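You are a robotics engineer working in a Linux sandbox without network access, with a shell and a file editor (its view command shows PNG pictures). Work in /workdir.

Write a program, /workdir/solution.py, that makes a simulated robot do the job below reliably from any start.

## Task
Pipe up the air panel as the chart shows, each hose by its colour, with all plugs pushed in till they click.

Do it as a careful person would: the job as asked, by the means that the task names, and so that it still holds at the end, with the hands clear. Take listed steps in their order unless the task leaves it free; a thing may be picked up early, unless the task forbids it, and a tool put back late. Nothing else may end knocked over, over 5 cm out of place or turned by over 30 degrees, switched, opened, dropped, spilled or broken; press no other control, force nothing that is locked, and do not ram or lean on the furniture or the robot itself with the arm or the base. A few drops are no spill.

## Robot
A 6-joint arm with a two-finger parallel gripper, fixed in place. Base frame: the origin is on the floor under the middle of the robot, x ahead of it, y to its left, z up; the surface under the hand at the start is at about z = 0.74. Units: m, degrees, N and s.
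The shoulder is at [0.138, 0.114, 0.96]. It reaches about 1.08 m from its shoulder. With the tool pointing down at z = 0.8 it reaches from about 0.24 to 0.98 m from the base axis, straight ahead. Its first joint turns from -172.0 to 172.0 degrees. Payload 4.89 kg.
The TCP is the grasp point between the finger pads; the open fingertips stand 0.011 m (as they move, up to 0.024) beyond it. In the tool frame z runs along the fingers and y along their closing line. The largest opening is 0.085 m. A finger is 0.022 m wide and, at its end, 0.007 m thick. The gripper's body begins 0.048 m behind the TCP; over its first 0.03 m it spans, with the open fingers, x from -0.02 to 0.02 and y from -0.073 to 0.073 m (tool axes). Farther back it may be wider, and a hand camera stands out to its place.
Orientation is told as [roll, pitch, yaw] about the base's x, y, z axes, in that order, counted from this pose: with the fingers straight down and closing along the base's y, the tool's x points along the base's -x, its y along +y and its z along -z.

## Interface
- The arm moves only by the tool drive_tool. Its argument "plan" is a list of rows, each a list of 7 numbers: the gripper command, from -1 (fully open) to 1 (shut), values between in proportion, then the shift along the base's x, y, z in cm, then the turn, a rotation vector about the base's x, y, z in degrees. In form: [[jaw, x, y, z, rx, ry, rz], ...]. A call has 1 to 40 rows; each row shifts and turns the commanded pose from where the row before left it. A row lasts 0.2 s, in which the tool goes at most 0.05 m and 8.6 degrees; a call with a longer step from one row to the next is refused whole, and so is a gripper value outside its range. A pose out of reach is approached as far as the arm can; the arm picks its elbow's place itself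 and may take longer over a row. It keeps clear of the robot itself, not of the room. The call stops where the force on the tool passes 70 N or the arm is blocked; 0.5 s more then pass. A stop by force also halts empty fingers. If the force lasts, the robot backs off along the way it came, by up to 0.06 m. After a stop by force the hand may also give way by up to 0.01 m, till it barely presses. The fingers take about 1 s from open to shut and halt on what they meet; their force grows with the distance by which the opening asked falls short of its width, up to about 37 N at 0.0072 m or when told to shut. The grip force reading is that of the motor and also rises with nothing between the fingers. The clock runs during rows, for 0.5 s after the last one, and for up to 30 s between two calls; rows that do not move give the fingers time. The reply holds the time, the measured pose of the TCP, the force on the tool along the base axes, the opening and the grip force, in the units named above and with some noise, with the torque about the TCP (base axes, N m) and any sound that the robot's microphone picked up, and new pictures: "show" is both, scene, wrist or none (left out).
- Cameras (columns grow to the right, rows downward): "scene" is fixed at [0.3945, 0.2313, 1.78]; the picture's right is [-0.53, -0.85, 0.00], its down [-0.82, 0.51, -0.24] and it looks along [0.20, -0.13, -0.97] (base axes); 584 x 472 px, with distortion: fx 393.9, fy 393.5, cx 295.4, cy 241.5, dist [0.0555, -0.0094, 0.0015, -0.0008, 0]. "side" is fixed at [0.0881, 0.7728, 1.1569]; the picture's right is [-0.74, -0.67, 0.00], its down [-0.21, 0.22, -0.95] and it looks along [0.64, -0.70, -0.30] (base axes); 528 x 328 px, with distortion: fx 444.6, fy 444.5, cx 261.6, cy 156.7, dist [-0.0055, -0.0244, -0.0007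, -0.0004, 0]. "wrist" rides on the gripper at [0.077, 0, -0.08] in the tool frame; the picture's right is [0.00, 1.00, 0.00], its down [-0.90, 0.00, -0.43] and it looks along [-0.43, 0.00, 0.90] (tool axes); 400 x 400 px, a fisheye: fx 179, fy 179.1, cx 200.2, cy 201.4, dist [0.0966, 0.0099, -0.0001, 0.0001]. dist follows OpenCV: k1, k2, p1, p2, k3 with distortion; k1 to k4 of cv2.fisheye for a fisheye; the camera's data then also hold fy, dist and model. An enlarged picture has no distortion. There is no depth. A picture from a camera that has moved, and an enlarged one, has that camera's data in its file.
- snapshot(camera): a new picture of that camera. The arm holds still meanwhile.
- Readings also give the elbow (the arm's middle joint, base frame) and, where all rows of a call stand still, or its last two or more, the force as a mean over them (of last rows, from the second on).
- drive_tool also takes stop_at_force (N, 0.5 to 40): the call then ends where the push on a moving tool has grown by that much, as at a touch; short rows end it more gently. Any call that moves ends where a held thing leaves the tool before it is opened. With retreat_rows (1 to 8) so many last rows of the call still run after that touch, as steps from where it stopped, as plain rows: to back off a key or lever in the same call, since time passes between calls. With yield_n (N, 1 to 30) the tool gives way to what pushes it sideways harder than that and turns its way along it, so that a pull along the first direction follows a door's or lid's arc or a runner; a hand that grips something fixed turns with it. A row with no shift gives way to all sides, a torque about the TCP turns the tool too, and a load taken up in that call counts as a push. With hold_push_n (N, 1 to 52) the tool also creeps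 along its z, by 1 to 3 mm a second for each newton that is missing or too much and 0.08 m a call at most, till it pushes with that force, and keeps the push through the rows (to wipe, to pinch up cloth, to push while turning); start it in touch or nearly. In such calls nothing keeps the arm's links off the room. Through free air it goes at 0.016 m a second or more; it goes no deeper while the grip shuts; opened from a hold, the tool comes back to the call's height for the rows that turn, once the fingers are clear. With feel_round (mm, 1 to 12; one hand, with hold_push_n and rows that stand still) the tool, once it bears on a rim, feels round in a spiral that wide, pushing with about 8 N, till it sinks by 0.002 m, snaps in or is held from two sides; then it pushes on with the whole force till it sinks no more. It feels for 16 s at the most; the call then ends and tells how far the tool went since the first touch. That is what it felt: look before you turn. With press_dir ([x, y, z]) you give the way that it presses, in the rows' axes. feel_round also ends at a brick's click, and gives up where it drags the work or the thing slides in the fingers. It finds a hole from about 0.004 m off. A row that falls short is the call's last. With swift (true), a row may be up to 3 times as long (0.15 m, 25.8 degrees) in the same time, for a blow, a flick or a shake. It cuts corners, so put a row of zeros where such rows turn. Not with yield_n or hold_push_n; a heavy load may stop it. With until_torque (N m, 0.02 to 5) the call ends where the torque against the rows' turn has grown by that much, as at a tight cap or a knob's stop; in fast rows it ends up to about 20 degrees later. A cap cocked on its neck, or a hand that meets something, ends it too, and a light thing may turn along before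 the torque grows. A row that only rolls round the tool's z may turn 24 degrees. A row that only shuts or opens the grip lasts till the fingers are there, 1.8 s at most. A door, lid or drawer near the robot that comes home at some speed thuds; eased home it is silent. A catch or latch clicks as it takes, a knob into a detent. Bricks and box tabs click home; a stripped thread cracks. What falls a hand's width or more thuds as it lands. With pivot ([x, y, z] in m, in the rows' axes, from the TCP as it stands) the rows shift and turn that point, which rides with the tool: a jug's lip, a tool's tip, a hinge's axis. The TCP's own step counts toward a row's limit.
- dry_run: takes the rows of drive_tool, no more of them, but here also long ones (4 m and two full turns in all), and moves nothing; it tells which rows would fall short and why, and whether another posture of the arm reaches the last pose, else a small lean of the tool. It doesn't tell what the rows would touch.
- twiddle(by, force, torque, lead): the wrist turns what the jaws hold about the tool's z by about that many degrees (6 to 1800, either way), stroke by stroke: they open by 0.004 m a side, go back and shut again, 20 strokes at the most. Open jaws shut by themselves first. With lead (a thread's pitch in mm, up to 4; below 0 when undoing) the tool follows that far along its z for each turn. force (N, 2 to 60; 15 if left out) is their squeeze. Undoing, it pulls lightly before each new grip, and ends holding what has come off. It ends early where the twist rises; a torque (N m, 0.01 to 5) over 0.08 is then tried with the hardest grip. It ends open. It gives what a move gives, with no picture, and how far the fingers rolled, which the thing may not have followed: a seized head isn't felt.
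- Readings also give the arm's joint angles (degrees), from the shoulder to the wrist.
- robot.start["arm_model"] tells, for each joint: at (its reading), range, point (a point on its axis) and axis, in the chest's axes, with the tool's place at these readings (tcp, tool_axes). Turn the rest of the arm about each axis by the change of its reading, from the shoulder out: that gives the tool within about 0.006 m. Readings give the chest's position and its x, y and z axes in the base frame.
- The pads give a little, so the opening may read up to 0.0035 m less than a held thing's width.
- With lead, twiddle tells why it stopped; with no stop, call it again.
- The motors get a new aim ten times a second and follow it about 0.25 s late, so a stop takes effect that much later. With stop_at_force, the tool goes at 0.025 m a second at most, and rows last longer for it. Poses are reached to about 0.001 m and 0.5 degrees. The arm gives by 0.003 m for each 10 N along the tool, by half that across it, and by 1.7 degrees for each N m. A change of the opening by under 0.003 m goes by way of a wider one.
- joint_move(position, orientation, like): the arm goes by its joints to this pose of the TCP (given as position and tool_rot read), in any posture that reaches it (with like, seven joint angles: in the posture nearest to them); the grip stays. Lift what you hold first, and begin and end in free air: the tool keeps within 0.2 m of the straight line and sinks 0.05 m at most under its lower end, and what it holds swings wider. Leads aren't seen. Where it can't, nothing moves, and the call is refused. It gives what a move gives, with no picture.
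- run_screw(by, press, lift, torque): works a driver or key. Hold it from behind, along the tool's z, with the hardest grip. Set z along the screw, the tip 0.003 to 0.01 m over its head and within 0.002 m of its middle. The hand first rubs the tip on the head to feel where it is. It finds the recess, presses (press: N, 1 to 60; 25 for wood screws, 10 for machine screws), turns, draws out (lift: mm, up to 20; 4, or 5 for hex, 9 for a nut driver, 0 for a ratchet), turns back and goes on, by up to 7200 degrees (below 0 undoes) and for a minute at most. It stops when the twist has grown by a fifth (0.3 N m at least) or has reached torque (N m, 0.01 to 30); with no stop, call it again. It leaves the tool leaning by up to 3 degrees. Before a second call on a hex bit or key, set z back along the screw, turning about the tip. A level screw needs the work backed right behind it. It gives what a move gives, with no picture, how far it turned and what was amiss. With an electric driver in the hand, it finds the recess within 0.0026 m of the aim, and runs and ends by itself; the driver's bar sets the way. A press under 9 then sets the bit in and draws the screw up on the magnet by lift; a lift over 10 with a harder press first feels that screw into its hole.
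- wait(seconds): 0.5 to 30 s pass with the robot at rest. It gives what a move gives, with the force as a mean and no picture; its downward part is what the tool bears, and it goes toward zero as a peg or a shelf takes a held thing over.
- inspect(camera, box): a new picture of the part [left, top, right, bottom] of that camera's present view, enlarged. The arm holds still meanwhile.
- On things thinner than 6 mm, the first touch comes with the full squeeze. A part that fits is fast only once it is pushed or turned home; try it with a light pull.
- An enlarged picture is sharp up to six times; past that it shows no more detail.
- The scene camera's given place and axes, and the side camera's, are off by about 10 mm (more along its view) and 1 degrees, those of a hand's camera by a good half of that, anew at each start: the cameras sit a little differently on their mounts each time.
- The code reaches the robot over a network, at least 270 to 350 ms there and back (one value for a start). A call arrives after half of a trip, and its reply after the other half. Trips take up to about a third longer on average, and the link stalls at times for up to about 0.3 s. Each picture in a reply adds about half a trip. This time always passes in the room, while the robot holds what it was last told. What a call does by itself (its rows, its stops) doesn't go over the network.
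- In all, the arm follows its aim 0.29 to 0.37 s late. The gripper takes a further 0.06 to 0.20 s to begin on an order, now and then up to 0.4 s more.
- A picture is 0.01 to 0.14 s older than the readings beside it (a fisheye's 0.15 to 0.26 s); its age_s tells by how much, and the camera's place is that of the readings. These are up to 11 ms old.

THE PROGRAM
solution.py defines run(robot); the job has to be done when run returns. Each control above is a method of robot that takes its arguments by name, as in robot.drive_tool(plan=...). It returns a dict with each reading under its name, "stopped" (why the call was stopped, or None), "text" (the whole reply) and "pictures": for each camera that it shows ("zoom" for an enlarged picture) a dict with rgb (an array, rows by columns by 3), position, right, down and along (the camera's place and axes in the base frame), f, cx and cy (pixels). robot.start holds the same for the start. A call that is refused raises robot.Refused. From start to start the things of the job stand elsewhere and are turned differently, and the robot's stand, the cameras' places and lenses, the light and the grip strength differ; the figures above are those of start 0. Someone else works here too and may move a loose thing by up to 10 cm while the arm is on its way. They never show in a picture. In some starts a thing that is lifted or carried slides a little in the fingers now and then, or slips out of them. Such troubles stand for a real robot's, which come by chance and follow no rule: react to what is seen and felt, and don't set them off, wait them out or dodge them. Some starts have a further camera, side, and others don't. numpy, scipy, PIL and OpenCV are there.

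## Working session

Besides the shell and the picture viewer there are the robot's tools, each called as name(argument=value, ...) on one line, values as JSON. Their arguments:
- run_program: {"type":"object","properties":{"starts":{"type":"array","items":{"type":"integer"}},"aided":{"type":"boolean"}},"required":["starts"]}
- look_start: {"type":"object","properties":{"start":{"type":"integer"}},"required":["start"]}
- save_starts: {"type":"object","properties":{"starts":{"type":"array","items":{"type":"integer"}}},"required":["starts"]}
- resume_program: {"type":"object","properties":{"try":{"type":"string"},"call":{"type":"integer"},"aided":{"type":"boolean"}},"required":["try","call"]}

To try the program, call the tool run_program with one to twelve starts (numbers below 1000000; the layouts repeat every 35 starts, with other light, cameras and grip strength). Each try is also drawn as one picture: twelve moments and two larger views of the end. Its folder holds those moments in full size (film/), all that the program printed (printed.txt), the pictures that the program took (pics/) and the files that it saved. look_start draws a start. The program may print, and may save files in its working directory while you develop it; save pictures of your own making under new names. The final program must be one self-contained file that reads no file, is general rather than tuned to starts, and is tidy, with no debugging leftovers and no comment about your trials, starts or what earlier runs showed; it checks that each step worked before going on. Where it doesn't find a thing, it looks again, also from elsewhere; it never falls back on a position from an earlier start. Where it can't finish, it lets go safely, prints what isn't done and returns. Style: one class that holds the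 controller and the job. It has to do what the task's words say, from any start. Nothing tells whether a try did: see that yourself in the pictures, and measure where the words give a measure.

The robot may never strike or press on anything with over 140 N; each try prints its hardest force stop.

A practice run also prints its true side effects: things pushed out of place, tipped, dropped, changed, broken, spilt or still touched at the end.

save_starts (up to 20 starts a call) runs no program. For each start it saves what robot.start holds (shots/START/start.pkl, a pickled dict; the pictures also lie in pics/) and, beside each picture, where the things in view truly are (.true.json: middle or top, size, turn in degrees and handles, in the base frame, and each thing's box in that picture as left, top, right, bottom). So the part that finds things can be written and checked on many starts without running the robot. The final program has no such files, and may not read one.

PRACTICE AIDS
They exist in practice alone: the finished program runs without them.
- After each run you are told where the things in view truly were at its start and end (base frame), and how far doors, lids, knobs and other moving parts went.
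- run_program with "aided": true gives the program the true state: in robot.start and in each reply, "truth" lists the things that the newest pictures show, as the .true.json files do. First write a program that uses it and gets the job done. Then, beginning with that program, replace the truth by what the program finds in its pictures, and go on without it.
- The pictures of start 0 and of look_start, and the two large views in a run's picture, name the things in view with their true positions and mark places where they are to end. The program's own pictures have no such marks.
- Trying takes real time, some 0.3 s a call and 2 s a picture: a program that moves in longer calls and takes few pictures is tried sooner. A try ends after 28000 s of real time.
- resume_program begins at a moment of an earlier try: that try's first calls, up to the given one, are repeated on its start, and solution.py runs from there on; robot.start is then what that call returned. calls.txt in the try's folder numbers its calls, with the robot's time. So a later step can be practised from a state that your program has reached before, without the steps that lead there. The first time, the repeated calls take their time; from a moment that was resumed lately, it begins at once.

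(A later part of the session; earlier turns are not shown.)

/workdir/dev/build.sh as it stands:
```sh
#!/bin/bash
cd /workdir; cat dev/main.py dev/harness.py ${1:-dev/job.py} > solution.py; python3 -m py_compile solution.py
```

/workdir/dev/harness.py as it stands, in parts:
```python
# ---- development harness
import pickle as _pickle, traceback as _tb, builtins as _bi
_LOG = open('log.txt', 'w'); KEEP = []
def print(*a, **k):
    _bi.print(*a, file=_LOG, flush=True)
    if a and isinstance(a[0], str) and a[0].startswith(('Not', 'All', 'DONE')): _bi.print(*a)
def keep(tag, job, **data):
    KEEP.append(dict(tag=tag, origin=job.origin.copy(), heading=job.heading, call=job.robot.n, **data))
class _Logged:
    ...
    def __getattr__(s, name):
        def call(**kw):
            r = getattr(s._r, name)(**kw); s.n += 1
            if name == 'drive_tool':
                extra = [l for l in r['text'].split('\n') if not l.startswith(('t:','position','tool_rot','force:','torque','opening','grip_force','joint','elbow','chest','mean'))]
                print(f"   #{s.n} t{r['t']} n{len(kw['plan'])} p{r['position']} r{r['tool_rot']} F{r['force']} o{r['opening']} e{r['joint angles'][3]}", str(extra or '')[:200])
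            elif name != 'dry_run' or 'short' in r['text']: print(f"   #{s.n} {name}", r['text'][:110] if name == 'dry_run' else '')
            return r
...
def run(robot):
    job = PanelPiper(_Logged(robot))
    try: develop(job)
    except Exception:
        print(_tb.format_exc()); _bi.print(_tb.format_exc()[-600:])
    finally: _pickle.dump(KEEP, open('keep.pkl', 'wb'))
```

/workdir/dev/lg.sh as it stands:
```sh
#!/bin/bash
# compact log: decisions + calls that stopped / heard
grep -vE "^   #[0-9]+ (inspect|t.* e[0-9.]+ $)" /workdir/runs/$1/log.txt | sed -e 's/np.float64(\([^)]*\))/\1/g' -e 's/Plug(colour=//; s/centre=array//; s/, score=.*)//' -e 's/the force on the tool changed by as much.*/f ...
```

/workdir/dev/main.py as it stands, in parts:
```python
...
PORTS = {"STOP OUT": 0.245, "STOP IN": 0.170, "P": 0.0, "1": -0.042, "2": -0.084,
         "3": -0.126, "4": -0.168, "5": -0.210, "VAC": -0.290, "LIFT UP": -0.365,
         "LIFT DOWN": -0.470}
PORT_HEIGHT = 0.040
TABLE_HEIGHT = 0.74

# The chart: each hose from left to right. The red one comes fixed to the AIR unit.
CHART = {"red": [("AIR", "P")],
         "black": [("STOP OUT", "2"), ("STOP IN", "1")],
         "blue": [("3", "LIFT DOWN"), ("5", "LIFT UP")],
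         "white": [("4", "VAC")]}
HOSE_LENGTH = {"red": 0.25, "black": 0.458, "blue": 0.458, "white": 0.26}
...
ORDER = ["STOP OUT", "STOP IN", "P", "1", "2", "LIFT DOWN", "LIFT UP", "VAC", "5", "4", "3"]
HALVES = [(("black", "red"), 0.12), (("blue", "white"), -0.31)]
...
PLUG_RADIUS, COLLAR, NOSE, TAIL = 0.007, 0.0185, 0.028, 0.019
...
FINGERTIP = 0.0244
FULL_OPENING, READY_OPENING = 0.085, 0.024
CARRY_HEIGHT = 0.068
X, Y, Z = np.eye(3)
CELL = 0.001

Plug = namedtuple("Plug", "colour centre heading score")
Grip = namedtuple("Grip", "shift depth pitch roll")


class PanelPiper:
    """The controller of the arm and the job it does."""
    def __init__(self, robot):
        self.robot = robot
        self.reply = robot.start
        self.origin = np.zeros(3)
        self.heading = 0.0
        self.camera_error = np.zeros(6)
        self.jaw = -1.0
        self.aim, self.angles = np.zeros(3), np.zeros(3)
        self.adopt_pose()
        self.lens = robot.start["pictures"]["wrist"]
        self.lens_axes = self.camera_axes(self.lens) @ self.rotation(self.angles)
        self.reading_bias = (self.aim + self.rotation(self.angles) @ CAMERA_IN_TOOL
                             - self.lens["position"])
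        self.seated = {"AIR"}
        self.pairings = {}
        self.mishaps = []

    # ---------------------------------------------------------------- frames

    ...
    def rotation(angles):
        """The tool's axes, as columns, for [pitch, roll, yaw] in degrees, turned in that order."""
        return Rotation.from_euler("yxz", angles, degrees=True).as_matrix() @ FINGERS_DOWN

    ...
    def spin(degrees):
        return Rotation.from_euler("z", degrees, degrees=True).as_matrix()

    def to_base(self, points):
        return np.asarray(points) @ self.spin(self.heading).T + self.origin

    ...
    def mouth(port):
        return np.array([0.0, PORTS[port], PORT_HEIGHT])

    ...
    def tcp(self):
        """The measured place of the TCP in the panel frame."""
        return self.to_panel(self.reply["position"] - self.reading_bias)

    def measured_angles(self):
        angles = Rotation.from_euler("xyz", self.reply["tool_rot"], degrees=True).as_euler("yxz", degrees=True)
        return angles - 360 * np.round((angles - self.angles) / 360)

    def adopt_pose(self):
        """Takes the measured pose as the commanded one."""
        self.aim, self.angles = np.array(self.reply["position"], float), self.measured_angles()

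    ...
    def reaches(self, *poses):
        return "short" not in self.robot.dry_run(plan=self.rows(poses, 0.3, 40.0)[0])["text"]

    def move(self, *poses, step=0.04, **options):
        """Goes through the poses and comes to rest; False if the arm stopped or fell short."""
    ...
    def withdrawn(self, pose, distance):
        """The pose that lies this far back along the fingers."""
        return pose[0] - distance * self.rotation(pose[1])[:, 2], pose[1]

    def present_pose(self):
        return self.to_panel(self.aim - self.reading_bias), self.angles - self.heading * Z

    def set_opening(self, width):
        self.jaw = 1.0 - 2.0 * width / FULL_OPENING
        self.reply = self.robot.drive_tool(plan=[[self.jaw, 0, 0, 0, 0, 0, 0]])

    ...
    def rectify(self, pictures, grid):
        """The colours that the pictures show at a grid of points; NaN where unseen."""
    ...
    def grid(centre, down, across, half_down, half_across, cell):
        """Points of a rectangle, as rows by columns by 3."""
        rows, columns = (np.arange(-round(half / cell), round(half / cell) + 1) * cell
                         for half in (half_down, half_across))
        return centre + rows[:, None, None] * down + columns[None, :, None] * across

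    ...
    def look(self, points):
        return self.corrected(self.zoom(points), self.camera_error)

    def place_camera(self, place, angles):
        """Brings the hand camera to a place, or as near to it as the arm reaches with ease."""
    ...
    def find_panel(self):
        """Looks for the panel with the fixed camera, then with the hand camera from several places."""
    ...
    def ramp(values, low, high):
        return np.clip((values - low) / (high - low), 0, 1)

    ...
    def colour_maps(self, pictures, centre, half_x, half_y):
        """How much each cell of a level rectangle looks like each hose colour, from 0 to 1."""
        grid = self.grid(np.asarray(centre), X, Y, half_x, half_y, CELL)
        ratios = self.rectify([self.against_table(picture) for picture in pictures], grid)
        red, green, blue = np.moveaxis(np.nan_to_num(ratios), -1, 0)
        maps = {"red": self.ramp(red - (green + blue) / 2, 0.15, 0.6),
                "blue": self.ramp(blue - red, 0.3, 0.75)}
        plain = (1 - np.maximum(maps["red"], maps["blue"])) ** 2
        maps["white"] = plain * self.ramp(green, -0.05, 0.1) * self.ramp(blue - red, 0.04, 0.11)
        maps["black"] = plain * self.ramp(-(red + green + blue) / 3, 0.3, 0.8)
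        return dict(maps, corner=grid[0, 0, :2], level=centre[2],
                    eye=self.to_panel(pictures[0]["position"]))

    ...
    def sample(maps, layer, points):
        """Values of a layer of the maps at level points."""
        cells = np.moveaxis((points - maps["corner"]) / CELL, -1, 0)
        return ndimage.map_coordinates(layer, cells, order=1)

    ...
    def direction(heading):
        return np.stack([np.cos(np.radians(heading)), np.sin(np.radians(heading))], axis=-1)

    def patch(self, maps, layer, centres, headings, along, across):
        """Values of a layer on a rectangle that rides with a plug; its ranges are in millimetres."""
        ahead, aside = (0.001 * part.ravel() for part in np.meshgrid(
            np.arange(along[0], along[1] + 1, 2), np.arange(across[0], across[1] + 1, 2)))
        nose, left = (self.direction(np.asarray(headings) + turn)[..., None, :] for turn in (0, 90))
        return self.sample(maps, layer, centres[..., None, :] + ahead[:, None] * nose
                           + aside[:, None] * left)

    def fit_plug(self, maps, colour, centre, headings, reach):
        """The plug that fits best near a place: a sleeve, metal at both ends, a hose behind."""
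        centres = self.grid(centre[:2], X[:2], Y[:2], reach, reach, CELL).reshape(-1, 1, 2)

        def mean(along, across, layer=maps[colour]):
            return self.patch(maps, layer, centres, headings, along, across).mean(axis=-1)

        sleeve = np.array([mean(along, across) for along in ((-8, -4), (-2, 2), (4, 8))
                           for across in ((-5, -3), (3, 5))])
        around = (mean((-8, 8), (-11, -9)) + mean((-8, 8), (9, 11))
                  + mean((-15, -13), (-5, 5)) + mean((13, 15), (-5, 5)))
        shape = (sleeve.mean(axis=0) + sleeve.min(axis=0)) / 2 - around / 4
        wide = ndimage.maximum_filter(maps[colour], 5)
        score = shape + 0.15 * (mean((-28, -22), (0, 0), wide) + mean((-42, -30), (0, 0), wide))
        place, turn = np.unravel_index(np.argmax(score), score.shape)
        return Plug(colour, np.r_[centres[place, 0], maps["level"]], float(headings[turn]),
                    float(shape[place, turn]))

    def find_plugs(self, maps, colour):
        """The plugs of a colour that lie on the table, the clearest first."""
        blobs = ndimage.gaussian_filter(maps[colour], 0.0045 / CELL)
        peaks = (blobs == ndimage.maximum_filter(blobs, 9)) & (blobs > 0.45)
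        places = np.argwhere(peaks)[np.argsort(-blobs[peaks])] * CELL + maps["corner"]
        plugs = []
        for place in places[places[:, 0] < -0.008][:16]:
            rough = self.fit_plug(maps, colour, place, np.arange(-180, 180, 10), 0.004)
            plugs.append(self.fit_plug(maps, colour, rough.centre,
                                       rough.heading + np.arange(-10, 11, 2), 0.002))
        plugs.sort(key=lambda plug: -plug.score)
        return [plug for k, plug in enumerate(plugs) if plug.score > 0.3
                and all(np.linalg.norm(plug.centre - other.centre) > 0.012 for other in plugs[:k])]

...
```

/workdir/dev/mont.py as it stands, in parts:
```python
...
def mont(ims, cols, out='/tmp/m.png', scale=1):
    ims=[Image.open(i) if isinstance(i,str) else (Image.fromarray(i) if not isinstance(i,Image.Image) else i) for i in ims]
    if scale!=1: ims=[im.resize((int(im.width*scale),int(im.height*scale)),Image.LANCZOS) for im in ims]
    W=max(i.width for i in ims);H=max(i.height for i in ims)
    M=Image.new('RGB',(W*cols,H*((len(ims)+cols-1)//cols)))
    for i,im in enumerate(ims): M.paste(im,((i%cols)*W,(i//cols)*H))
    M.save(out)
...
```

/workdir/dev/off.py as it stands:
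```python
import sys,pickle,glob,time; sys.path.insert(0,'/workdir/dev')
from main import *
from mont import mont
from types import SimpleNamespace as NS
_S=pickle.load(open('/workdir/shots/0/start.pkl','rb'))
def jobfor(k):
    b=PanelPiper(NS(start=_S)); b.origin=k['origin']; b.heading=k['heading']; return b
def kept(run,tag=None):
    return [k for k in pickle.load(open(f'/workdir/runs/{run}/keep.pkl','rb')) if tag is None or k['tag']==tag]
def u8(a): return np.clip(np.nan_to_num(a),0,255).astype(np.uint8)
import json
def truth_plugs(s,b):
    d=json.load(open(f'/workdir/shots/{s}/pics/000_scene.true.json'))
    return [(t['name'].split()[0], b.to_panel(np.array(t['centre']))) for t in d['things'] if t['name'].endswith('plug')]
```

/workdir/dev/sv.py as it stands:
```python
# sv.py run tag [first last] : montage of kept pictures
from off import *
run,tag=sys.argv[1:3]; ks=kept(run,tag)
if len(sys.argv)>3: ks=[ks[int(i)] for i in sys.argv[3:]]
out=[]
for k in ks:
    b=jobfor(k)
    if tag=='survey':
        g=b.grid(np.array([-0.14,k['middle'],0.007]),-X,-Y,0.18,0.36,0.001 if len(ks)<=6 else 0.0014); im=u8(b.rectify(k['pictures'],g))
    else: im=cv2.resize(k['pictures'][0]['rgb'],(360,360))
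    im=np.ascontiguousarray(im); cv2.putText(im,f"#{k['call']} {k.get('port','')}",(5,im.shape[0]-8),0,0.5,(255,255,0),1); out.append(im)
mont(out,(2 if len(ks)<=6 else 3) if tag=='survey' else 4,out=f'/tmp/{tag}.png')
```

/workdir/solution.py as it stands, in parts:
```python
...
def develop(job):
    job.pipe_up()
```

View /tmp/m.png

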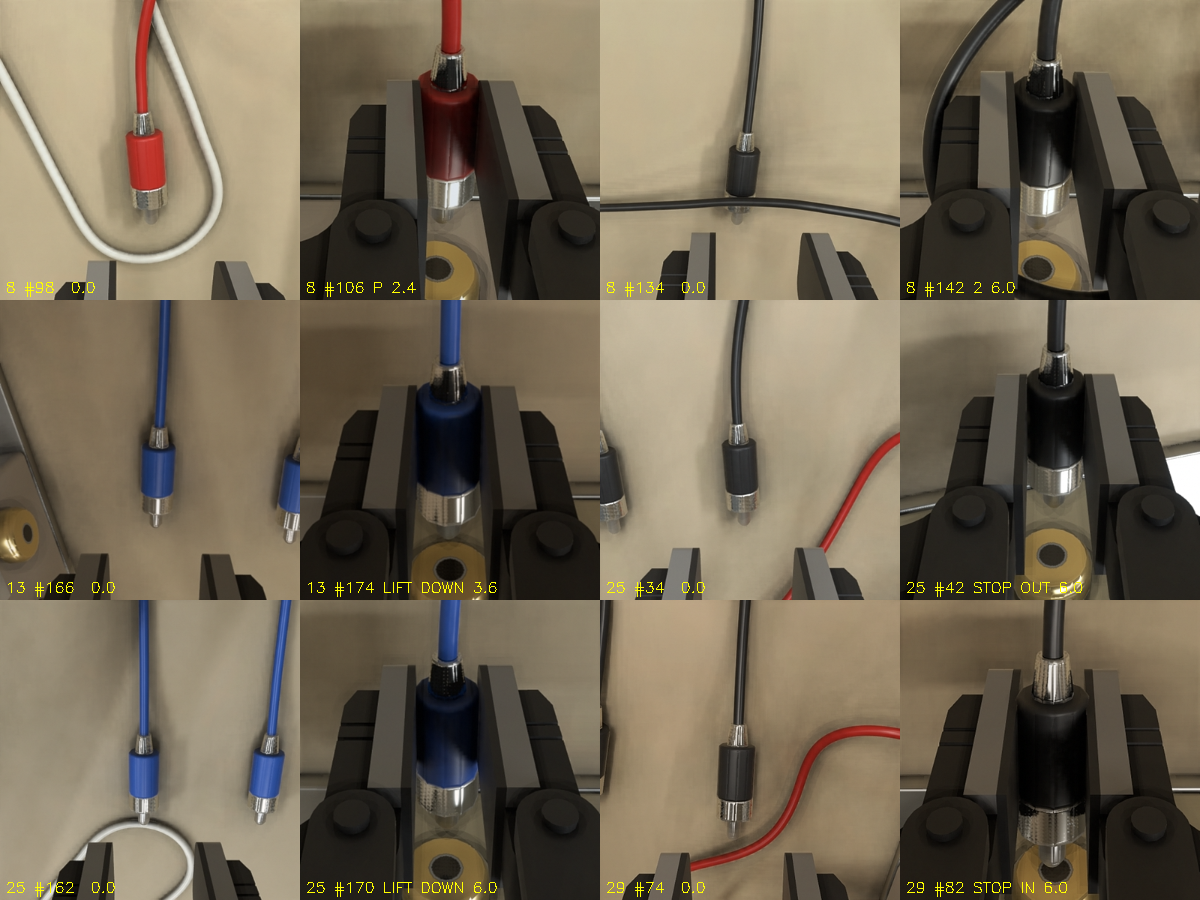

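View /tmp/survey.png

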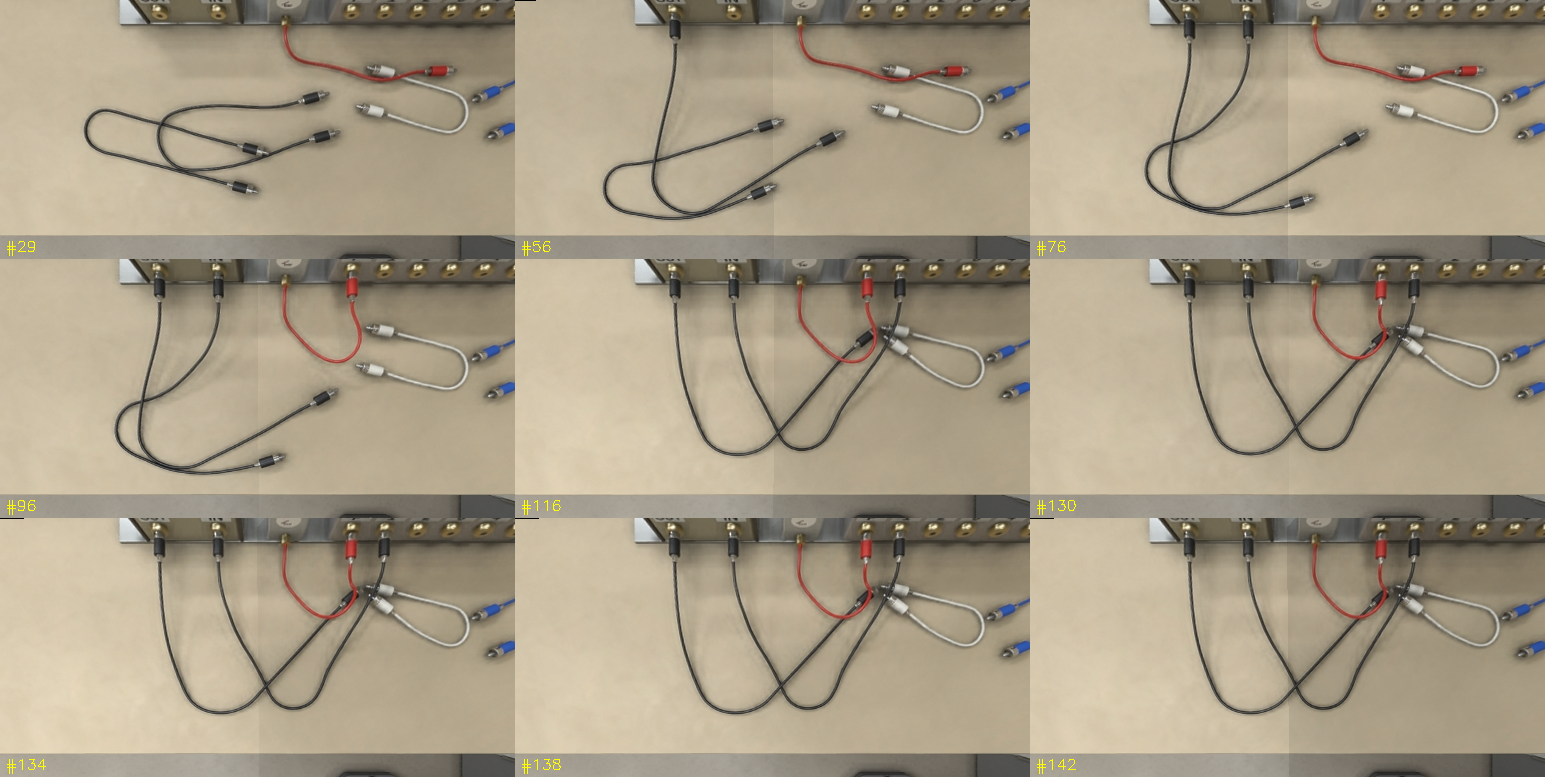

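```bash
cd /workdir/dev
python3 - <<'E'
s=open('main.py').read()
a=s.index('    def find_plugs(self'); 
s=s[:a]+'''    def find_plugs(self, maps, colour, count):
        """Up to so many plugs of a colour that lie on the table, the clearest first."""
        plugs, rest = [], maps[colour].copy()
        places = self.grid(np.zeros(2), X[:2], Y[:2], *np.array(rest.shape) // 2 * CELL, CELL)
        places += maps["corner"] - places[0, 0]
        rest[(places[..., 0] > -0.004) | (places[..., 0] < TABLE_EDGE - 0.01)] = 0
        for port in self.seated & set(PORTS):
            middle = self.flatten(maps, self.mouth(port) - COLLAR * X)
            rest[np.linalg.norm(places - middle, axis=-1) < 0.016] = 0
        for _ in range(12):
            blobs = ndimage.gaussian_filter(rest, 0.004 / CELL)
            peak = np.unravel_index(blobs.argmax(), blobs.shape)
            if blobs[peak] < 0.5:
                break
            rough = self.fit_plug(maps, colour, places[peak], np.arange(-180, 180, 12), 0.008, 0.002)
            plug = self.fit_plug(maps, colour, rough.centre, rough.heading + np.arange(-10, 11, 2), 0.002)
            along, across = np.moveaxis((places - plug.centre[:2]) @ self.spin(plug.heading)[:2, :2], -1, 0)
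            rest[(abs(along) < 0.013) & (abs(across) < 0.008)] = 0
            rest[np.linalg.norm(places - places[peak], axis=-1) < 0.004] = 0
            if plug.score > 0.55 and all(np.linalg.norm(plug.centre - other.centre) > 0.011 for other in plugs):
                plugs.append(plug)
        return sorted(plugs, key=lambda plug: -plug.score)[:count]

    @staticmethod
    def flatten(maps, point):
        """Where a point shows in the maps."""
        ray = point - maps["eye"]
        return (maps["eye"] + ray * (maps["level"] - maps["eye"][2]) / ray[2])[:2]

    def trace(self, maps, colour, plugs, first):
        """Follows the hose from one of the plugs, by a beam search.

        Gives the cheapest way of the hose's length to each plug, and last the cheapest to
        anywhere, as (cost, points, headings).
        """
        hidden = np.max([maps[other] for other in CHART if other != colour], axis=0)
        shown = ndimage.gaussian_filter(np.maximum(maps[colour], 0.5 * hidden), 0.001 / CELL)
        on_hose = 1 - (1 - shown / np.maximum(ndimage.maximum_filter(shown, 5), 0.6)) ** 2
        noses = np.array([plug.heading for plug in plugs])
        tails = np.array([self.flatten(maps, plug.centre - TAIL * self.spin(plug.heading) @ X)
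                          for plug in plugs])
        bends = np.array([0, -5, 5, -11, 11, -20, 20, -32, 32])
        places, headings, total = tails[[first]], noses[[first]] + 180.0, np.zeros(1)
        steps, best = [], [(np.inf, 0, 0)] * (len(plugs) + 1)
        for travelled in np.arange(HOSE_STEP, 1.1 * HOSE_LENGTH[colour], HOSE_STEP):
            headings = (headings[:, None] + bends).ravel()
            places = np.repeat(places, len(bends), axis=0) + HOSE_STEP * self.direction(headings)
            fit = np.maximum(self.sample(maps, on_hose, places), 0.95 * (places[:, 0] < TABLE_EDGE))
            total = (total[:, None] + (bends / 25) ** 2).ravel() + 2 * (1 - fit)
            order = np.argsort(total)[:np.count_nonzero(total < total.min() + 14)]
            cells = np.c_[places[order] // 0.002, headings[order] % 360 // 8] @ [1e5, 1e2, 1]
            keep = order[np.sort(np.unique(cells, return_index=True)[1])[:1500]]
            places, headings, total = places[keep], headings[keep], total[keep]
            steps.append((places, headings, keep // len(bends)))
            misfit = (np.linalg.norm(places[:, None] - tails, axis=-1) / 0.003
                      + 3 * (1 - np.cos(np.radians(headings[:, None] - noses))))
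            costs = (total[:, None] + np.pad(misfit, ((0, 0), (0, 1)))
                     + ((travelled - HOSE_LENGTH[colour]) / 0.015) ** 2)
            best = [min(old, (new.min(), len(steps), new.argmin())) for old, new in zip(best, costs.T)]
        ways = []
        for cost, count, index in best:
            way = []
            for places, headings, parents in steps[count - 1::-1]:
                way.insert(0, (*places[index], headings[index]))
                index = parents[index]
            ways.append(Way(min(cost, 35.0), np.array(way)[:, :2], np.array(way)[:, 2]))
        return ways

    def find_ends(self, maps, colour):
        """The ends of the hoses of a colour, the port of each (or None) and the ways between them.

        A plug that does not show is taken to be where its hose runs to.
        """
        ports = [port for hose in CHART[colour] for port in hose if port in self.seated]
        ends = [Plug(colour, AIR_OUTLET + TAIL * X if port == "AIR" else self.mouth(port) - COLLAR * X, 0.0, 1.0)
                for port in ports]
        count = 2 * len(CHART[colour])
        ends += self.find_plugs(maps, colour, count - len(ends))
        while True:
            ways = [self.trace(maps, colour, ends, first) for first in range(len(ends))]
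            if len(ends) in (0, count):
                return ends, ports + [None] * (len(ends) - len(ports)), ways
            lonely = max(range(len(ends)), key=lambda end: min(
                [way.cost for other, way in enumerate(ways[end][:-1]) if other != end], default=0))
            way = ways[lonely][-1]
            centre = way.points[-1] + TAIL * self.direction(way.headings[-1])
            ends.append(Plug(colour, np.r_[centre, PLUG_RADIUS], way.headings[-1], 0.0))

    def pair_up(self, ends, ways):
        """The ways in which hoses may join these ends, as (cost, partner of each), the likeliest first.

        What earlier looks showed counts too, where the ends are known again.
        """
        if len(ends) == 2:
            return [(0.0, (1, 0))]
        costs = np.array([[way.cost for way in row[:-1]] for row in ways])
        costs = np.minimum(costs, costs.T)
        places = np.array([end.centre for end in ends])
        if ends[0].colour in self.pairings:
            earlier_places, earlier_costs = self.pairings[ends[0].colour]
            gaps = np.linalg.norm(places[:, None] - earlier_places, axis=-1)
            now, then = linear_sum_assignment(np.minimum(gaps, 0.04))
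            if np.count_nonzero(gaps[now, then] > 0.02) <= 1:
                costs = costs + earlier_costs[np.ix_(then, then)]
        self.pairings[ends[0].colour] = (places, costs)
        return sorted((costs[range(4), partners].sum() / 2, partners)
                      for partners in ((1, 0, 3, 2), (2, 3, 0, 1), (3, 2, 1, 0)))

    def note_move(self, plug, place):
        """Remembers where a plug was put, so that it is known again."""
        if plug.colour in self.pairings:
            places = self.pairings[plug.colour][0]
            places[np.linalg.norm(places - plug.centre, axis=1).argmin()] = place

    # -------------------------------------------------------------- gripping

    @staticmethod
    def hand_outline():
        """Points on the outside of the hand at its ready opening, in the tool frame."""
        heights = np.arange(0, 0.151, 0.005)
        wide = np.interp(heights, [0, 0.038, 0.05, 0.065, 0.085], [0.019, 0.026, 0.037, 0.054, 0.066])
        thick = np.interp(heights, [0.045, 0.05], [0.011, 0.02])
        points = [(a * x, b * y, height) for x, y, height in zip(thick, wide, heights)
                  for a in (-1, 0, 1) for b in (-1, -0.5, 0.5, 1)]
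        points += [(x, y, 0.11) for x in (-0.06, 0.065, 0.098) for y in (-0.025, 0, 0.025)]
        return np.array(points) * [1, 1, -1] + FINGERTIP * Z

    def hand_is_clear(self, pose):
        """Whether the hand keeps off the panel and the plugs that sit in it."""
        x, y, z = (pose[0] + self.hand_outline() @ self.rotation(pose[1]).T).T
        hit = (x > 0) & (z < 0.007) | (x > 0.006) & (z < 0.082) | (x > 0.012) & (z < 0.12)
        for port, along in PORTS.items():
            front = -0.042 if port in self.seated else -0.003
            hit |= (x > front) & (np.hypot(y - along, z - PORT_HEIGHT) < 0.012)
        return not hit.any()

    def holding_pose(self, centre, heading, grip):
        """The pose of the TCP at which the fingers have a plug in this grip."""
        angles = np.array([grip.pitch, grip.roll, heading], float)
        return self.withdrawn((centre + grip.shift * self.spin(heading) @ X, angles),
                              FINGERTIP - grip.depth)

    def wrist_heading(self, place, heading):
        """A heading, counted so that the wrist can turn to it at this place."""
        place = self.to_base(place)
        middle = np.degrees(np.arctan2(place[1], place[0] - 0.06)) - self.heading
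        return middle + np.clip((heading - middle + 180) % 360 - 180, -168, 168)

    def clutter(self, maps, centre, heading, along, across):
        """The share that things take of a strip on either side of an axis; ranges in millimetres."""
        return max(self.ramp(self.patch(maps, maps["things"], centre[:2], heading, along, side), 0.5, 0.9).mean()
                   for side in (across, (-across[1], -across[0])))

    def plan_grip(self, maps, plug, pitch):
        """A firm grip on a plug that lies on the table, with room for the hand; or None."""
        heading = self.wrist_heading(plug.centre, plug.heading)
        away = 1 if np.sin(np.radians(heading)) < 0 else -1
        for shift in (-0.002, -0.005, 0.001):
            if not plug.score or self.clutter(maps, plug.centre, heading,
                                              1000 * shift + np.array([-12, 12]), (9, 19)) > 0.02:
                continue
            for roll in away * np.array([0, 5, 10, 15]):
                tilt, lean = np.radians([abs(pitch), abs(roll)])
                depth = ((PLUG_RADIUS - 0.001 - 0.014 * np.sin(lean)) / np.cos(lean)
                         - 0.011 * np.sin(tilt)) / np.cos(tilt)
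                grip = Grip(shift, depth, pitch, roll)
                if depth > 0.002 and self.hand_is_clear(self.holding_pose(plug.centre, heading, grip)):
                    return grip
        return None

    def holds(self, low, high):
        return self.jaw > 0.99 and low < self.reply["opening"] < high

    def holds_plug(self):
        return self.holds(0.0105, 0.0165)

    def let_go(self):
        """Opens the fingers and takes them up out of the way."""
        self.set_opening(READY_OPENING)
        self.move(self.withdrawn(self.present_pose(), 0.07))

    def look_closely(self, place, heading):
        """Colour maps round a place on the table, seen from straight above."""
        self.place_camera(np.r_[place[:2], 0.24], [0, 0, self.wrist_heading(place, heading)])
        picture = self.look([place + self.spin(heading) @ [ahead, aside, 0]
                             for ahead in (-0.07, 0.07) for aside in (-0.07, 0.07)])
        keep('hover', self, pictures=[picture], place=place, plug_heading=heading)  #DEV
        return self.colour_maps([picture], place, 0.08, 0.08)

    def come_down(self, pose):
        """Lowers the open fingers to a pose; True if they got there."""
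        above = self.withdrawn(pose, 0.07)
        if not self.reaches(above, pose) or not self.move((above[0] + 0.04 * Z, above[1]), above):
            return False
        self.move(pose, step=0.005, stop_at_force=7)
        return np.linalg.norm(self.tcp() - pose[0]) < 0.002

    def plan_tug(self, maps, plug, way, anchor):
        """Where to grip the hose behind a plug, and where to pull that spot to; or None."""
        for index in range(6, len(way.points) - 12):
            spot, heading = np.r_[way.points[index], 0], way.headings[index] + 180
            if spot[0] < TABLE_EDGE + 0.02 or self.clutter(maps, spot, heading, (-14, 14), (7, 19)) > 0.01:
                continue
            heading = min((self.wrist_heading(spot, heading + flip) for flip in (0, 180)), key=abs)
            if self.hand_is_clear(self.holding_pose(spot, heading, HOSE_GRIP)):
                break
        else:
            return None
        source = np.r_[max(plug.centre[0], TABLE_EDGE), plug.centre[1]]
        lead = np.linalg.norm(source - spot[:2]) + source[0] - plug.centre[0]
        goals = self.grid(spot[:2], X[:2], Y[:2], 0.25, 0.25, 0.01).reshape(-1, 2)
        toward = source - goals
        span = np.linalg.norm(toward, axis=1)
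        landing = goals + lead * toward / np.maximum(span, 1e-6)[:, None]
        room = ndimage.distance_transform_edt(np.where(maps[plug.colour + " other"] > 0.5, 0, 1)) * CELL
        merit = (np.minimum(self.sample(maps, room, landing), 0.04) - 0.12 * np.linalg.norm(goals - spot[:2], axis=1)
                 - np.maximum(lead + 0.04 - span, 0)
                 - np.maximum(abs(landing[:, 0] + 0.16) - 0.07, 0)
                 - 3 * np.maximum(abs(goals[:, 0] + 0.16) - 0.09, 0))
        if anchor is not None:
            slack = (len(way.points) - index) * HOSE_STEP - 0.04
            merit -= 5 * np.maximum(np.linalg.norm(goals - anchor[:2] + TAIL * X[:2], axis=1) - slack, 0)
        print("tug", index, spot.round(3), heading, "->", goals[merit.argmax()].round(3), "plug to", landing[merit.argmax()].round(3), merit.max())  #DEV
        return spot, heading, np.r_[goals[merit.argmax()], 0]

    def tug(self, maps, plug, way, anchor):
        """Pulls a plug out into the open by its hose."""
        own = np.zeros(maps["things"].shape, np.uint8)
        line = np.r_[[plug.centre[:2]], way.points[:len(way.points) // 2]]
        cv2.polylines(own, [np.round((line - maps["corner"]) / CELL)[:, ::-1].astype(np.int32)], False, 1, 8)
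        maps[plug.colour + " other"] = maps["things"] * (1 - own)
        plan = self.plan_tug(maps, plug, way, anchor)
        if plan is None:
            return
        spot, heading, goal = plan
        close = self.look_closely(spot + PLUG_RADIUS * Z, heading)
        offsets = np.outer(np.arange(-0.012, 0.0121, 0.001), self.direction(heading + 90))
        shown = self.patch(close, close[plug.colour], spot[:2] + offsets, heading, (-8, 8), (-1, 1)).mean(axis=-1)
        if shown.max() < 0.5:
            return
        spot = spot + np.r_[offsets[shown.argmax()], 0]
        if self.come_down(self.holding_pose(spot, heading, HOSE_GRIP)):
            self.set_opening(0)
        if self.holds(0.0003, 0.006):
            self.move(*(self.holding_pose(place + 0.018 * Z, heading, HOSE_GRIP) for place in (spot, goal)),
                      self.holding_pose(goal + 0.002 * Z, heading, HOSE_GRIP), step=0.005, stop_at_force=5)
        self.let_go()

    # ----------------------------------------------------------- plugging in

    def lean_for(self, port):
        """The least (pitch, roll) at which the arm reaches a port with room to spare."""
        side = 1 if self.to_base(self.mouth(port))[1] > 0 else -1
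        for pitch, roll in ((0, 0), (0, 15), (0, 28), (-10, 28), (-18, 32)):
            grip = Grip(0, 0.004, pitch, side * roll)
            if self.reaches(self.holding_pose(self.mouth(port) + 0.005 * X + 0.04 * Z, 0, grip)):
                break
        return pitch, side * roll

    def peek(self, tag, grip, **data):  #DEV
        centre = self.tcp() + self.rotation(self.measured_angles() - self.heading * Z) @ [0, 0, FINGERTIP - grip.depth]  #DEV
        tool = self.rotation(self.measured_angles() - self.heading * Z)  #DEV
        picture = self.look([centre + tool @ [a, b, 0] for a in (-0.05, 0.03) for b in (-0.02, 0.02)])  #DEV
        keep(tag, self, pictures=[picture], grip=tuple(grip), tcp=self.tcp(), tool=tool, truth=self.robot.truth, **data)  #DEV

    def plug_in(self, port, grip):
        """Pushes the plug in the hand into a port; True once it has clicked."""
        def pose(back, up=0.0):
            return self.holding_pose(self.mouth(port) - back * X + up * Z, 0, grip)

        for up in (0, 0.0035, -0.0035):
            self.move(pose(NOSE + 0.012, up), step=0.01)
            self.peek('hand', grip, port=port, up=up)  #DEV
            if not self.holds_plug():
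                return False
            self.move(pose(COLLAR - 0.009, up), step=0.002, stop_at_force=17)
            if "snap" in str(self.reply.get("heard")):
                return True
        self.move(pose(0.06, 0.01), step=0.01)
        return False

    def connect(self, plug, port):
        """Takes a plug to a port; where it does not go in, puts it back. False if it gave no grip."""
        pitch, roll = self.leans[port]
        close = self.look_closely(plug.centre, plug.heading)
        seen = self.fit_plug(close, plug.colour, plug.centre, plug.heading + np.arange(-14, 15, 2), 0.009)
        print("hover", np.round(seen.centre - plug.centre, 4), seen.heading - plug.heading, round(seen.score, 2))  #DEV
        grip = self.plan_grip(close, seen, pitch) if seen.score > 0.55 else None
        print("grip", grip)  #DEV
        if grip is None:
            return False
        heading = self.wrist_heading(seen.centre, seen.heading)
        if self.come_down(self.holding_pose(seen.centre, heading, grip)):
            self.set_opening(0)
        if not self.holds_plug():
            self.let_go()
            return False
        self.peek('grasp', grip, port=port)  #DEV
        place = seen.centre + 0.002 * Z
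        if self.clutter(close, seen.centre, heading, (10, 36), (9, 15)) > 0.02:
            place = place - 0.035 * self.spin(heading) @ X
            print("retreat")  #DEV
            self.move(*(self.holding_pose(point, heading, grip) for point in (seen.centre + 0.002 * Z, place)),
                      step=0.005, stop_at_force=5)
        lifted = self.withdrawn(self.holding_pose(place, heading, grip), CARRY_HEIGHT - place[2])
        leaning = grip._replace(roll=roll)
        route = [self.holding_pose(self.mouth(port) - back * X + up * Z, 0, leaning)
                 for back, up in ((0.08, CARRY_HEIGHT - PORT_HEIGHT), (0.055, 0.008))]
        self.move(lifted, step=0.02)
        self.peek('lifted', grip, port=port)  #DEV
        if self.move(*route, step=0.03) and self.plug_in(port, leaning):
            self.seated.add(port)
            self.note_move(plug, self.mouth(port) - COLLAR * X)
        elif self.holds_plug():
            print("put back")  #DEV
            self.move(route[0], lifted, step=0.03)
            self.move(self.holding_pose(place, heading, grip), step=0.005, stop_at_force=5)
        self.let_go()
        return True

    # --------------------------------------------------------------- the job

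    def survey(self, middle):
        """Colour maps of one half of the table."""
        self.place_camera(np.array([-0.19, middle, 0.38]), [0, 0, 0])
        pictures = [self.look(self.grid(np.array([-0.14, middle + side, 0.0]), X, Y, 0.18, 0.18, 0.18))
                    for side in (-0.175, 0.175)]
        keep('survey', self, pictures=pictures, middle=middle)  #DEV
        return self.colour_maps(pictures, np.array([-0.17, middle, PLUG_RADIUS]), 0.21, 0.37)

    def steps_for(self, maps, colour):
        """What can be done next with the hoses of a colour."""
        mate = {a: b for hose in CHART[colour] for a, b in (hose, hose[::-1])}
        ends, ports, ways = self.find_ends(maps, colour)
        print(colour, [(port or np.round(p.centre[:2], 3).tolist(), round(p.heading), round(p.score, 2)) for p, port in zip(ends, ports)])  #DEV
        if not ends:
            return []
        loose = [end for end, port in enumerate(ports) if not port]
        free = [port for port in mate if port not in ports]
        readings = []
        for cost, partners in self.pair_up(ends, ways):
            wanted = [mate.get(ports[partner]) for partner in partners]
            if all(want in ([None, port] if port else [None, *free]) for want, port in zip(wanted, ports)):
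                readings.append((cost, partners, {(end, port) for end in loose for port in free
                                                  if port == wanted[end] or not wanted[end] and mate[port] in free}))
        print("ways", [(round(c, 1), w) for c, w, _ in readings])  #DEV
        least, partners, _ = readings[0]
        sure = set.intersection(*(moves for cost, _, moves in readings if cost < least + 8))
        steps = []
        for end in loose:
            plug, partner = ends[end], partners[end]
            way = ways[end][partner]
            if ways[partner][end].cost < way.cost:
                way = Way(0, ways[partner][end].points[::-1], ways[partner][end].headings[::-1] + 180)
            anchor = ends[partner].centre if ports[partner] else None
            mishaps = sum(np.linalg.norm(plug.centre - place) < 0.015 for place in self.mishaps)
            urgency = 3 * mishaps - 200 * np.clip(TABLE_EDGE + 0.05 - plug.centre[0], 0, 0.04)
            goals = [port for other, port in sorted(sure) if other == end]
            for port in goals:
                bend = way.headings[-1] - way.headings[0] + plug.heading - ends[partner].heading
                loop = colour != "red" and (bend > 0) != (PORTS[port] > PORTS[mate[port]])
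                if mishaps < 2 and self.plan_grip(maps, plug, self.leans[port][0]):
                    steps.append(Step(ORDER.index(port) + 2.5 * loop + urgency, plug, port, way, anchor))
            if not any(step.plug is plug for step in steps):
                rank = min((ORDER.index(port) for port in goals), default=20)
                steps.append(Step(rank + 1.5 + urgency, plug, None, way, anchor))
        return steps

    def work_on(self, colours, middle):
        """Does one step on a half of the panel; False if nothing is left to do there."""
        maps = self.survey(middle)
        colours = [colour for colour in colours
                   if not {port for hose in CHART[colour] for port in hose} <= self.seated]
        steps = [step for colour in colours for step in self.steps_for(maps, colour)]
        if steps:
            step = min(steps, key=lambda step: step.rank)
            print("-->", step.plug, step.port)  #DEV
            if not step.port:
                self.tug(maps, step.plug, step.way, step.anchor)
                self.mishaps.append(step.plug.centre)
            elif not self.connect(step.plug, step.port):
                self.mishaps += [step.plug.centre] * 2
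        return bool(colours)

    def pipe_up(self):
        self.set_opening(READY_OPENING)
        if not self.find_panel():
            print("Not done: the panel was not found.")
            return
        self.leans = {port: self.lean_for(port) for port in PORTS}
        self.finish()

    def finish(self):
        for colours, middle in HALVES:
            for _ in range(14):
                if not self.work_on(colours, middle):
                    break
        missing = [port for port in ORDER if port not in self.seated]
        print(f"Not done: {', '.join(missing)}." if missing else "All hoses are plugged in.")
'''
s=s.replace('''        return dict(maps, corner=grid[0, 0, :2], level=centre[2],''','''        return dict(maps, things=np.max(list(maps.values()), axis=0), corner=grid[0, 0, :2], level=centre[2],''')
s=s.replace("def fit_plug(self, maps, colour, centre, headings, reach):","def fit_plug(self, maps, colour, centre, headings, reach, cell=CELL):").replace("reach, reach, CELL).reshape(-1, 1, 2)","reach, reach, cell).reshape(-1, 1, 2)")
s=s.replace('''TABLE_HEIGHT = 0.74
''','''AIR_OUTLET = np.array([-0.003, 0.082, 0.02])
TABLE_EDGE = -0.29
TABLE_HEIGHT = 0.74
''')
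s=s.replace('''Grip = namedtuple("Grip", "shift depth pitch roll")
''','''Way = namedtuple("Way", "cost points headings")
Grip = namedtuple("Grip", "shift depth pitch roll")
Step = namedtuple("Step", "rank plug port way anchor")
HOSE_GRIP = Grip(0, -0.0002, 0, 0)
''').replace("CELL = 0.001\n","CELL = 0.001\nHOSE_STEP = 0.004\n").replace("        self.mishaps = []\n","        self.mishaps = []\n        self.leans = {}\n")
open('main.py','w').write(s)

h=open('harness.py').read()
h=h.replace("call=job.robot.n, **data))","call=job.robot.n, state=_copy.deepcopy({k: v for k, v in vars(job).items() if k not in ('robot', 'reply', 'lens')}), **data))")
h=h.replace("import pickle as _pickle,","import copy as _copy, base64 as _b64, pickle as _pickle,")
h=h.replace("s.n = 0\n","s.n = 0; s.truth = None\n").replace("s.n += 1\n","s.n += 1; s.truth = r.get('truth')\n")
h=h.replace('''    job = PanelPiper(_Logged(robot))
''','''    if 'RESUME' in globals():
        job = PanelPiper.__new__(PanelPiper); vars(job).update(_pickle.loads(_b64.b64decode(RESUME)))
        job.lens['rgb'] = np.zeros(job.lens['rgb'], np.uint8)
        job.robot = _Logged(robot); job.reply = robot.start; job.adopt_pose()
    else: job = PanelPiper(_Logged(robot))
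''')
open('harness.py','w').write(h)
E
cat > rs.py <<'E'
# rs.py RUN SURVEY_CALL 'python line(s) for develop' : builds solution.py to resume before that survey; prints the call to resume at
from off import *
import base64,re,subprocess,ast
run,call=sys.argv[1],int(sys.argv[2]); s=int(run.split('start')[1])
k=[k for k in kept(run,'survey') if k['call']==call][0]
lens=json.load(open(f'/workdir/runs/{run}/pics/000_wrist.json')) if False else None
st=pickle.load(open(f'/workdir/shots/{s}/start.pkl','rb')); b=PanelPiper(NS(start=st))
state={q:v for q,v in vars(b).items() if q not in ('robot','reply')}
state['lens']=dict(state['lens'],rgb=state['lens']['rgb'].shape)
if 'state' in k: state.update(k['state'])
else:
    l=open(f'/workdir/runs/{run}/log.txt').read(); e=re.search(r'calib \[.*?\] \S+ \[(.*?)\]',l).group(1)
    state.update(origin=k['origin'],heading=k['heading'],seated=k['seated'],camera_error=np.array(e.split(),float)/1000,jaw=1-2*.024/.085)
open('/workdir/dev/jobr.py','w').write(f"RESUME={base64.b64encode(pickle.dumps(state))!r}\ndef develop(job):\n    job.leans = job.leans or {{port: job.lean_for(port) for port in PORTS}}\n    {sys.argv[3]}\n")
subprocess.run(['/workdir/dev/build.sh','dev/jobr.py']); print('resume',run,'call',call-2)
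E
cat >> off.py <<'E'
import main as _m
_m.keep=lambda *a,**k:None
_jobfor=jobfor
def jobfor(k):
    b=_jobfor(k)
    if 'state' in k: vars(b).update(k['state'])
    elif 'seated' in k: b.seated=k['seated']
    b.leans=b.leans or {p:(0,0) for p in PORTS}
    return b
def smaps(b,k): return b.colour_maps(k['pictures'],np.array([-0.17,k['middle'],PLUG_RADIUS]),0.21,0.37)
E
cat > t18.py <<'E'
from off import *
out=[]
for run,call,col in (('011_start25',116,'black'),('011_start13',205,'blue'),('011_start13',29,'black'),('011_start8',130,'black'),('011_start31',49,'black'),('011_start8',130,'red')):
    k=[k for k in kept(run,'survey') if k['call']==call][0]; b=jobfor(k); m=smaps(b,k)
    t0=time.time(); steps=b.steps_for(m,col); print(run,round(time.time()-t0,1),[(round(s.rank,1),s.port,s.plug.centre[:2].round(2).tolist(),len(s.way.points)) for s in steps])
    im=np.ascontiguousarray(u8(b.rectify(k['pictures'],b.grid(np.array([-0.17,k['middle'],.007]),X,Y,0.21,0.37,CELL))))
    px=lambda p: tuple(int(v) for v in np.round((p[:2]-m['corner'])/CELL)[::-1])
    for s in steps:
        if s.port: continue
        cv2.polylines(im,[np.array([px(p) for p in s.way.points])],False,(0,255,0),1)
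        class Stop(Exception): pass
        orig=b.plan_tug
        def pt(*a):
            r=orig(*a)
            if r: cv2.arrowedLine(im,px(r[0]),px(r[2]),(255,0,255),2)
            return None
        b.plan_tug=pt; b.tug(m,s.plug,s.way,s.anchor); b.plan_tug=orig
    out.append(im[::-1,::-1])
mont(out,2)
E
python3 t18.py 2>&1 | sed -e 's/np.float64(\([^)]*\))/\1/g'; head -5 ../runs/011_start8/calls.txt; sed -n 126,131p ../runs/011_start8/calls.txt | cut -c1-150
```

```text
black [('STOP OUT', 0, 1.0), ('STOP IN', 0, 1.0), ('1', 0, 1.0), ([-0.07, -0.009], -50, 0.85)]
ways [(19.0, (3, 2, 1, 0))]
011_start25 2.8 [(5.5, None, [-0.07, -0.01], 119)]
tug 11 [-0.117  0.039  0.   ] -40.000000000000014 -> [-0.187  0.099] plug to [-0.138  0.053] 0.028936546651248535
blue [('LIFT DOWN', 0, 1.0), ('LIFT UP', 0, 1.0), ([-0.117, -0.288], 46, 1.0), ([-0.497, -0.353], 175, 0.0)]
ways [(10.2, (2, 3, 0, 1)), (70.0, (3, 2, 1, 0))]
011_start13 4.2 [(10.0, '3', [-0.12, -0.29], 117), (1.5, None, [-0.5, -0.35], 114)]
tug 52 [-0.266 -0.373  0.   ] -1.4210854715202004e-14 -> [-0.076 -0.163] plug to [-0.254 -0.321] -0.017658398580897024
black [([-0.074, 0.05], -88, 0.95), ([-0.193, 0.073], -64, 0.94), ([-0.243, 0.048], -62, 0.93), ([-0.017, 0.052], -84, 0.85)]
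ways [(42.1, (3, 2, 1, 0)), (70.0, (1, 0, 3, 2)), (70.0, (2, 3, 0, 1))]
011_start13 2.5 [(1.5, None, [-0.07, 0.05], 115), (5.5, '1', [-0.19, 0.07], 103), (6.5, '2', [-0.19, 0.07], 103), (1.0, 'STOP IN', [-0.19, 0.07], 103), (0.0, 'STOP OUT', [-0.19, 0.07], 103), (2.4, '1', [-0.24, 0.05], 107), (3.4, '2', [-0.24, 0.05], 107), (2.9, 'STOP IN', [-0.24, 0.05], 107), (1.9, 'STOP OUT', [-0.24, 0.05], 107), (1.5, None, [-0.02, 0.05], 115)]
tug 6 [-0.08   0.096  0.   ] -83.0 -> [-0.12   0.136] plug to [-0.098  0.095] 0.03321177490060915
tug 55 [-0.055  0.281  0.   ] -21.00000000000002 -> [-0.245  0.471] plug to [-0.134  0.267] 0.007755930777893438
black [('STOP OUT', 0, 1.0), ('STOP IN', 0, 1.0), ('1', 0, 1.0), ([-0.14, 0.158], -70, 0.73)]
ways [(16.3, (3, 2, 1, 0))]
011_start8 2.4 [(5.5, None, [-0.14, 0.16], 115)]
tug 6 [-0.153  0.201  0.   ] -69.99999999999996 -> [-0.163  0.251] plug to [-0.152  0.207] 0.03388117658368866
black [([-0.196, 0.092], -98, 0.97), ([-0.251, 0.101], -98, 0.95), ([-0.095, 0.047], -66, 0.62), ([-0.243, 0.16], 261, 0.0)]
ways [(10.2, (1, 0, 3, 2)), (37.0, (3, 2, 1, 0)), (47.6, (2, 3, 0, 1))]
011_start31 4.8 [(5.5, '1', [-0.2, 0.09], 114), (6.5, '2', [-0.2, 0.09], 114), (1.0, 'STOP IN', [-0.2, 0.09], 114), (0.0, 'STOP OUT', [-0.2, 0.09], 114), (0.8, '1', [-0.25, 0.1], 114), (1.8, '2', [-0.25, 0.1], 114), (1.3, 'STOP IN', [-0.25, 0.1], 114), (0.3, 'STOP OUT', [-0.25, 0.1], 114), (1.5, None, [-0.1, 0.05], 114), (0.9, None, [-0.24, 0.16], 114)]
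tug 14 [-0.129  0.118  0.   ] -65.99999999999999 -> [-0.199  0.148] plug to [-0.142  0.093] 0.03047580424913913
tug 6 [-0.236  0.202  0.   ] 86.0 -> [-0.216  0.242] plug to [-0.229  0.201] 0.034633436854000506
red [('AIR', 0, 1.0), ([-0.011, -0.017], 12, 0.96)]
ways [(0.0, (1, 0))]
011_start8 0.8 [(3.5, None, [-0.01, -0.02], 62)]
tug 15 [-0.093 -0.02   0.   ] -24.999999999999986 -> [-0.143  0.04 ] plug to [-0.068  0.007] 0.0036829612106212134
1 1.6 s drive_tool
2 5.9 s dry_run
3 9.9 s drive_tool
4 10.2 s inspect
5 10.7 s dry_run
126 212.4 s dry_run
127 212.8 s dry_run
128 214.3 s drive_tool
129 214.7 s inspect
130 215.2 s inspect
131 216.2 s dry_run
```

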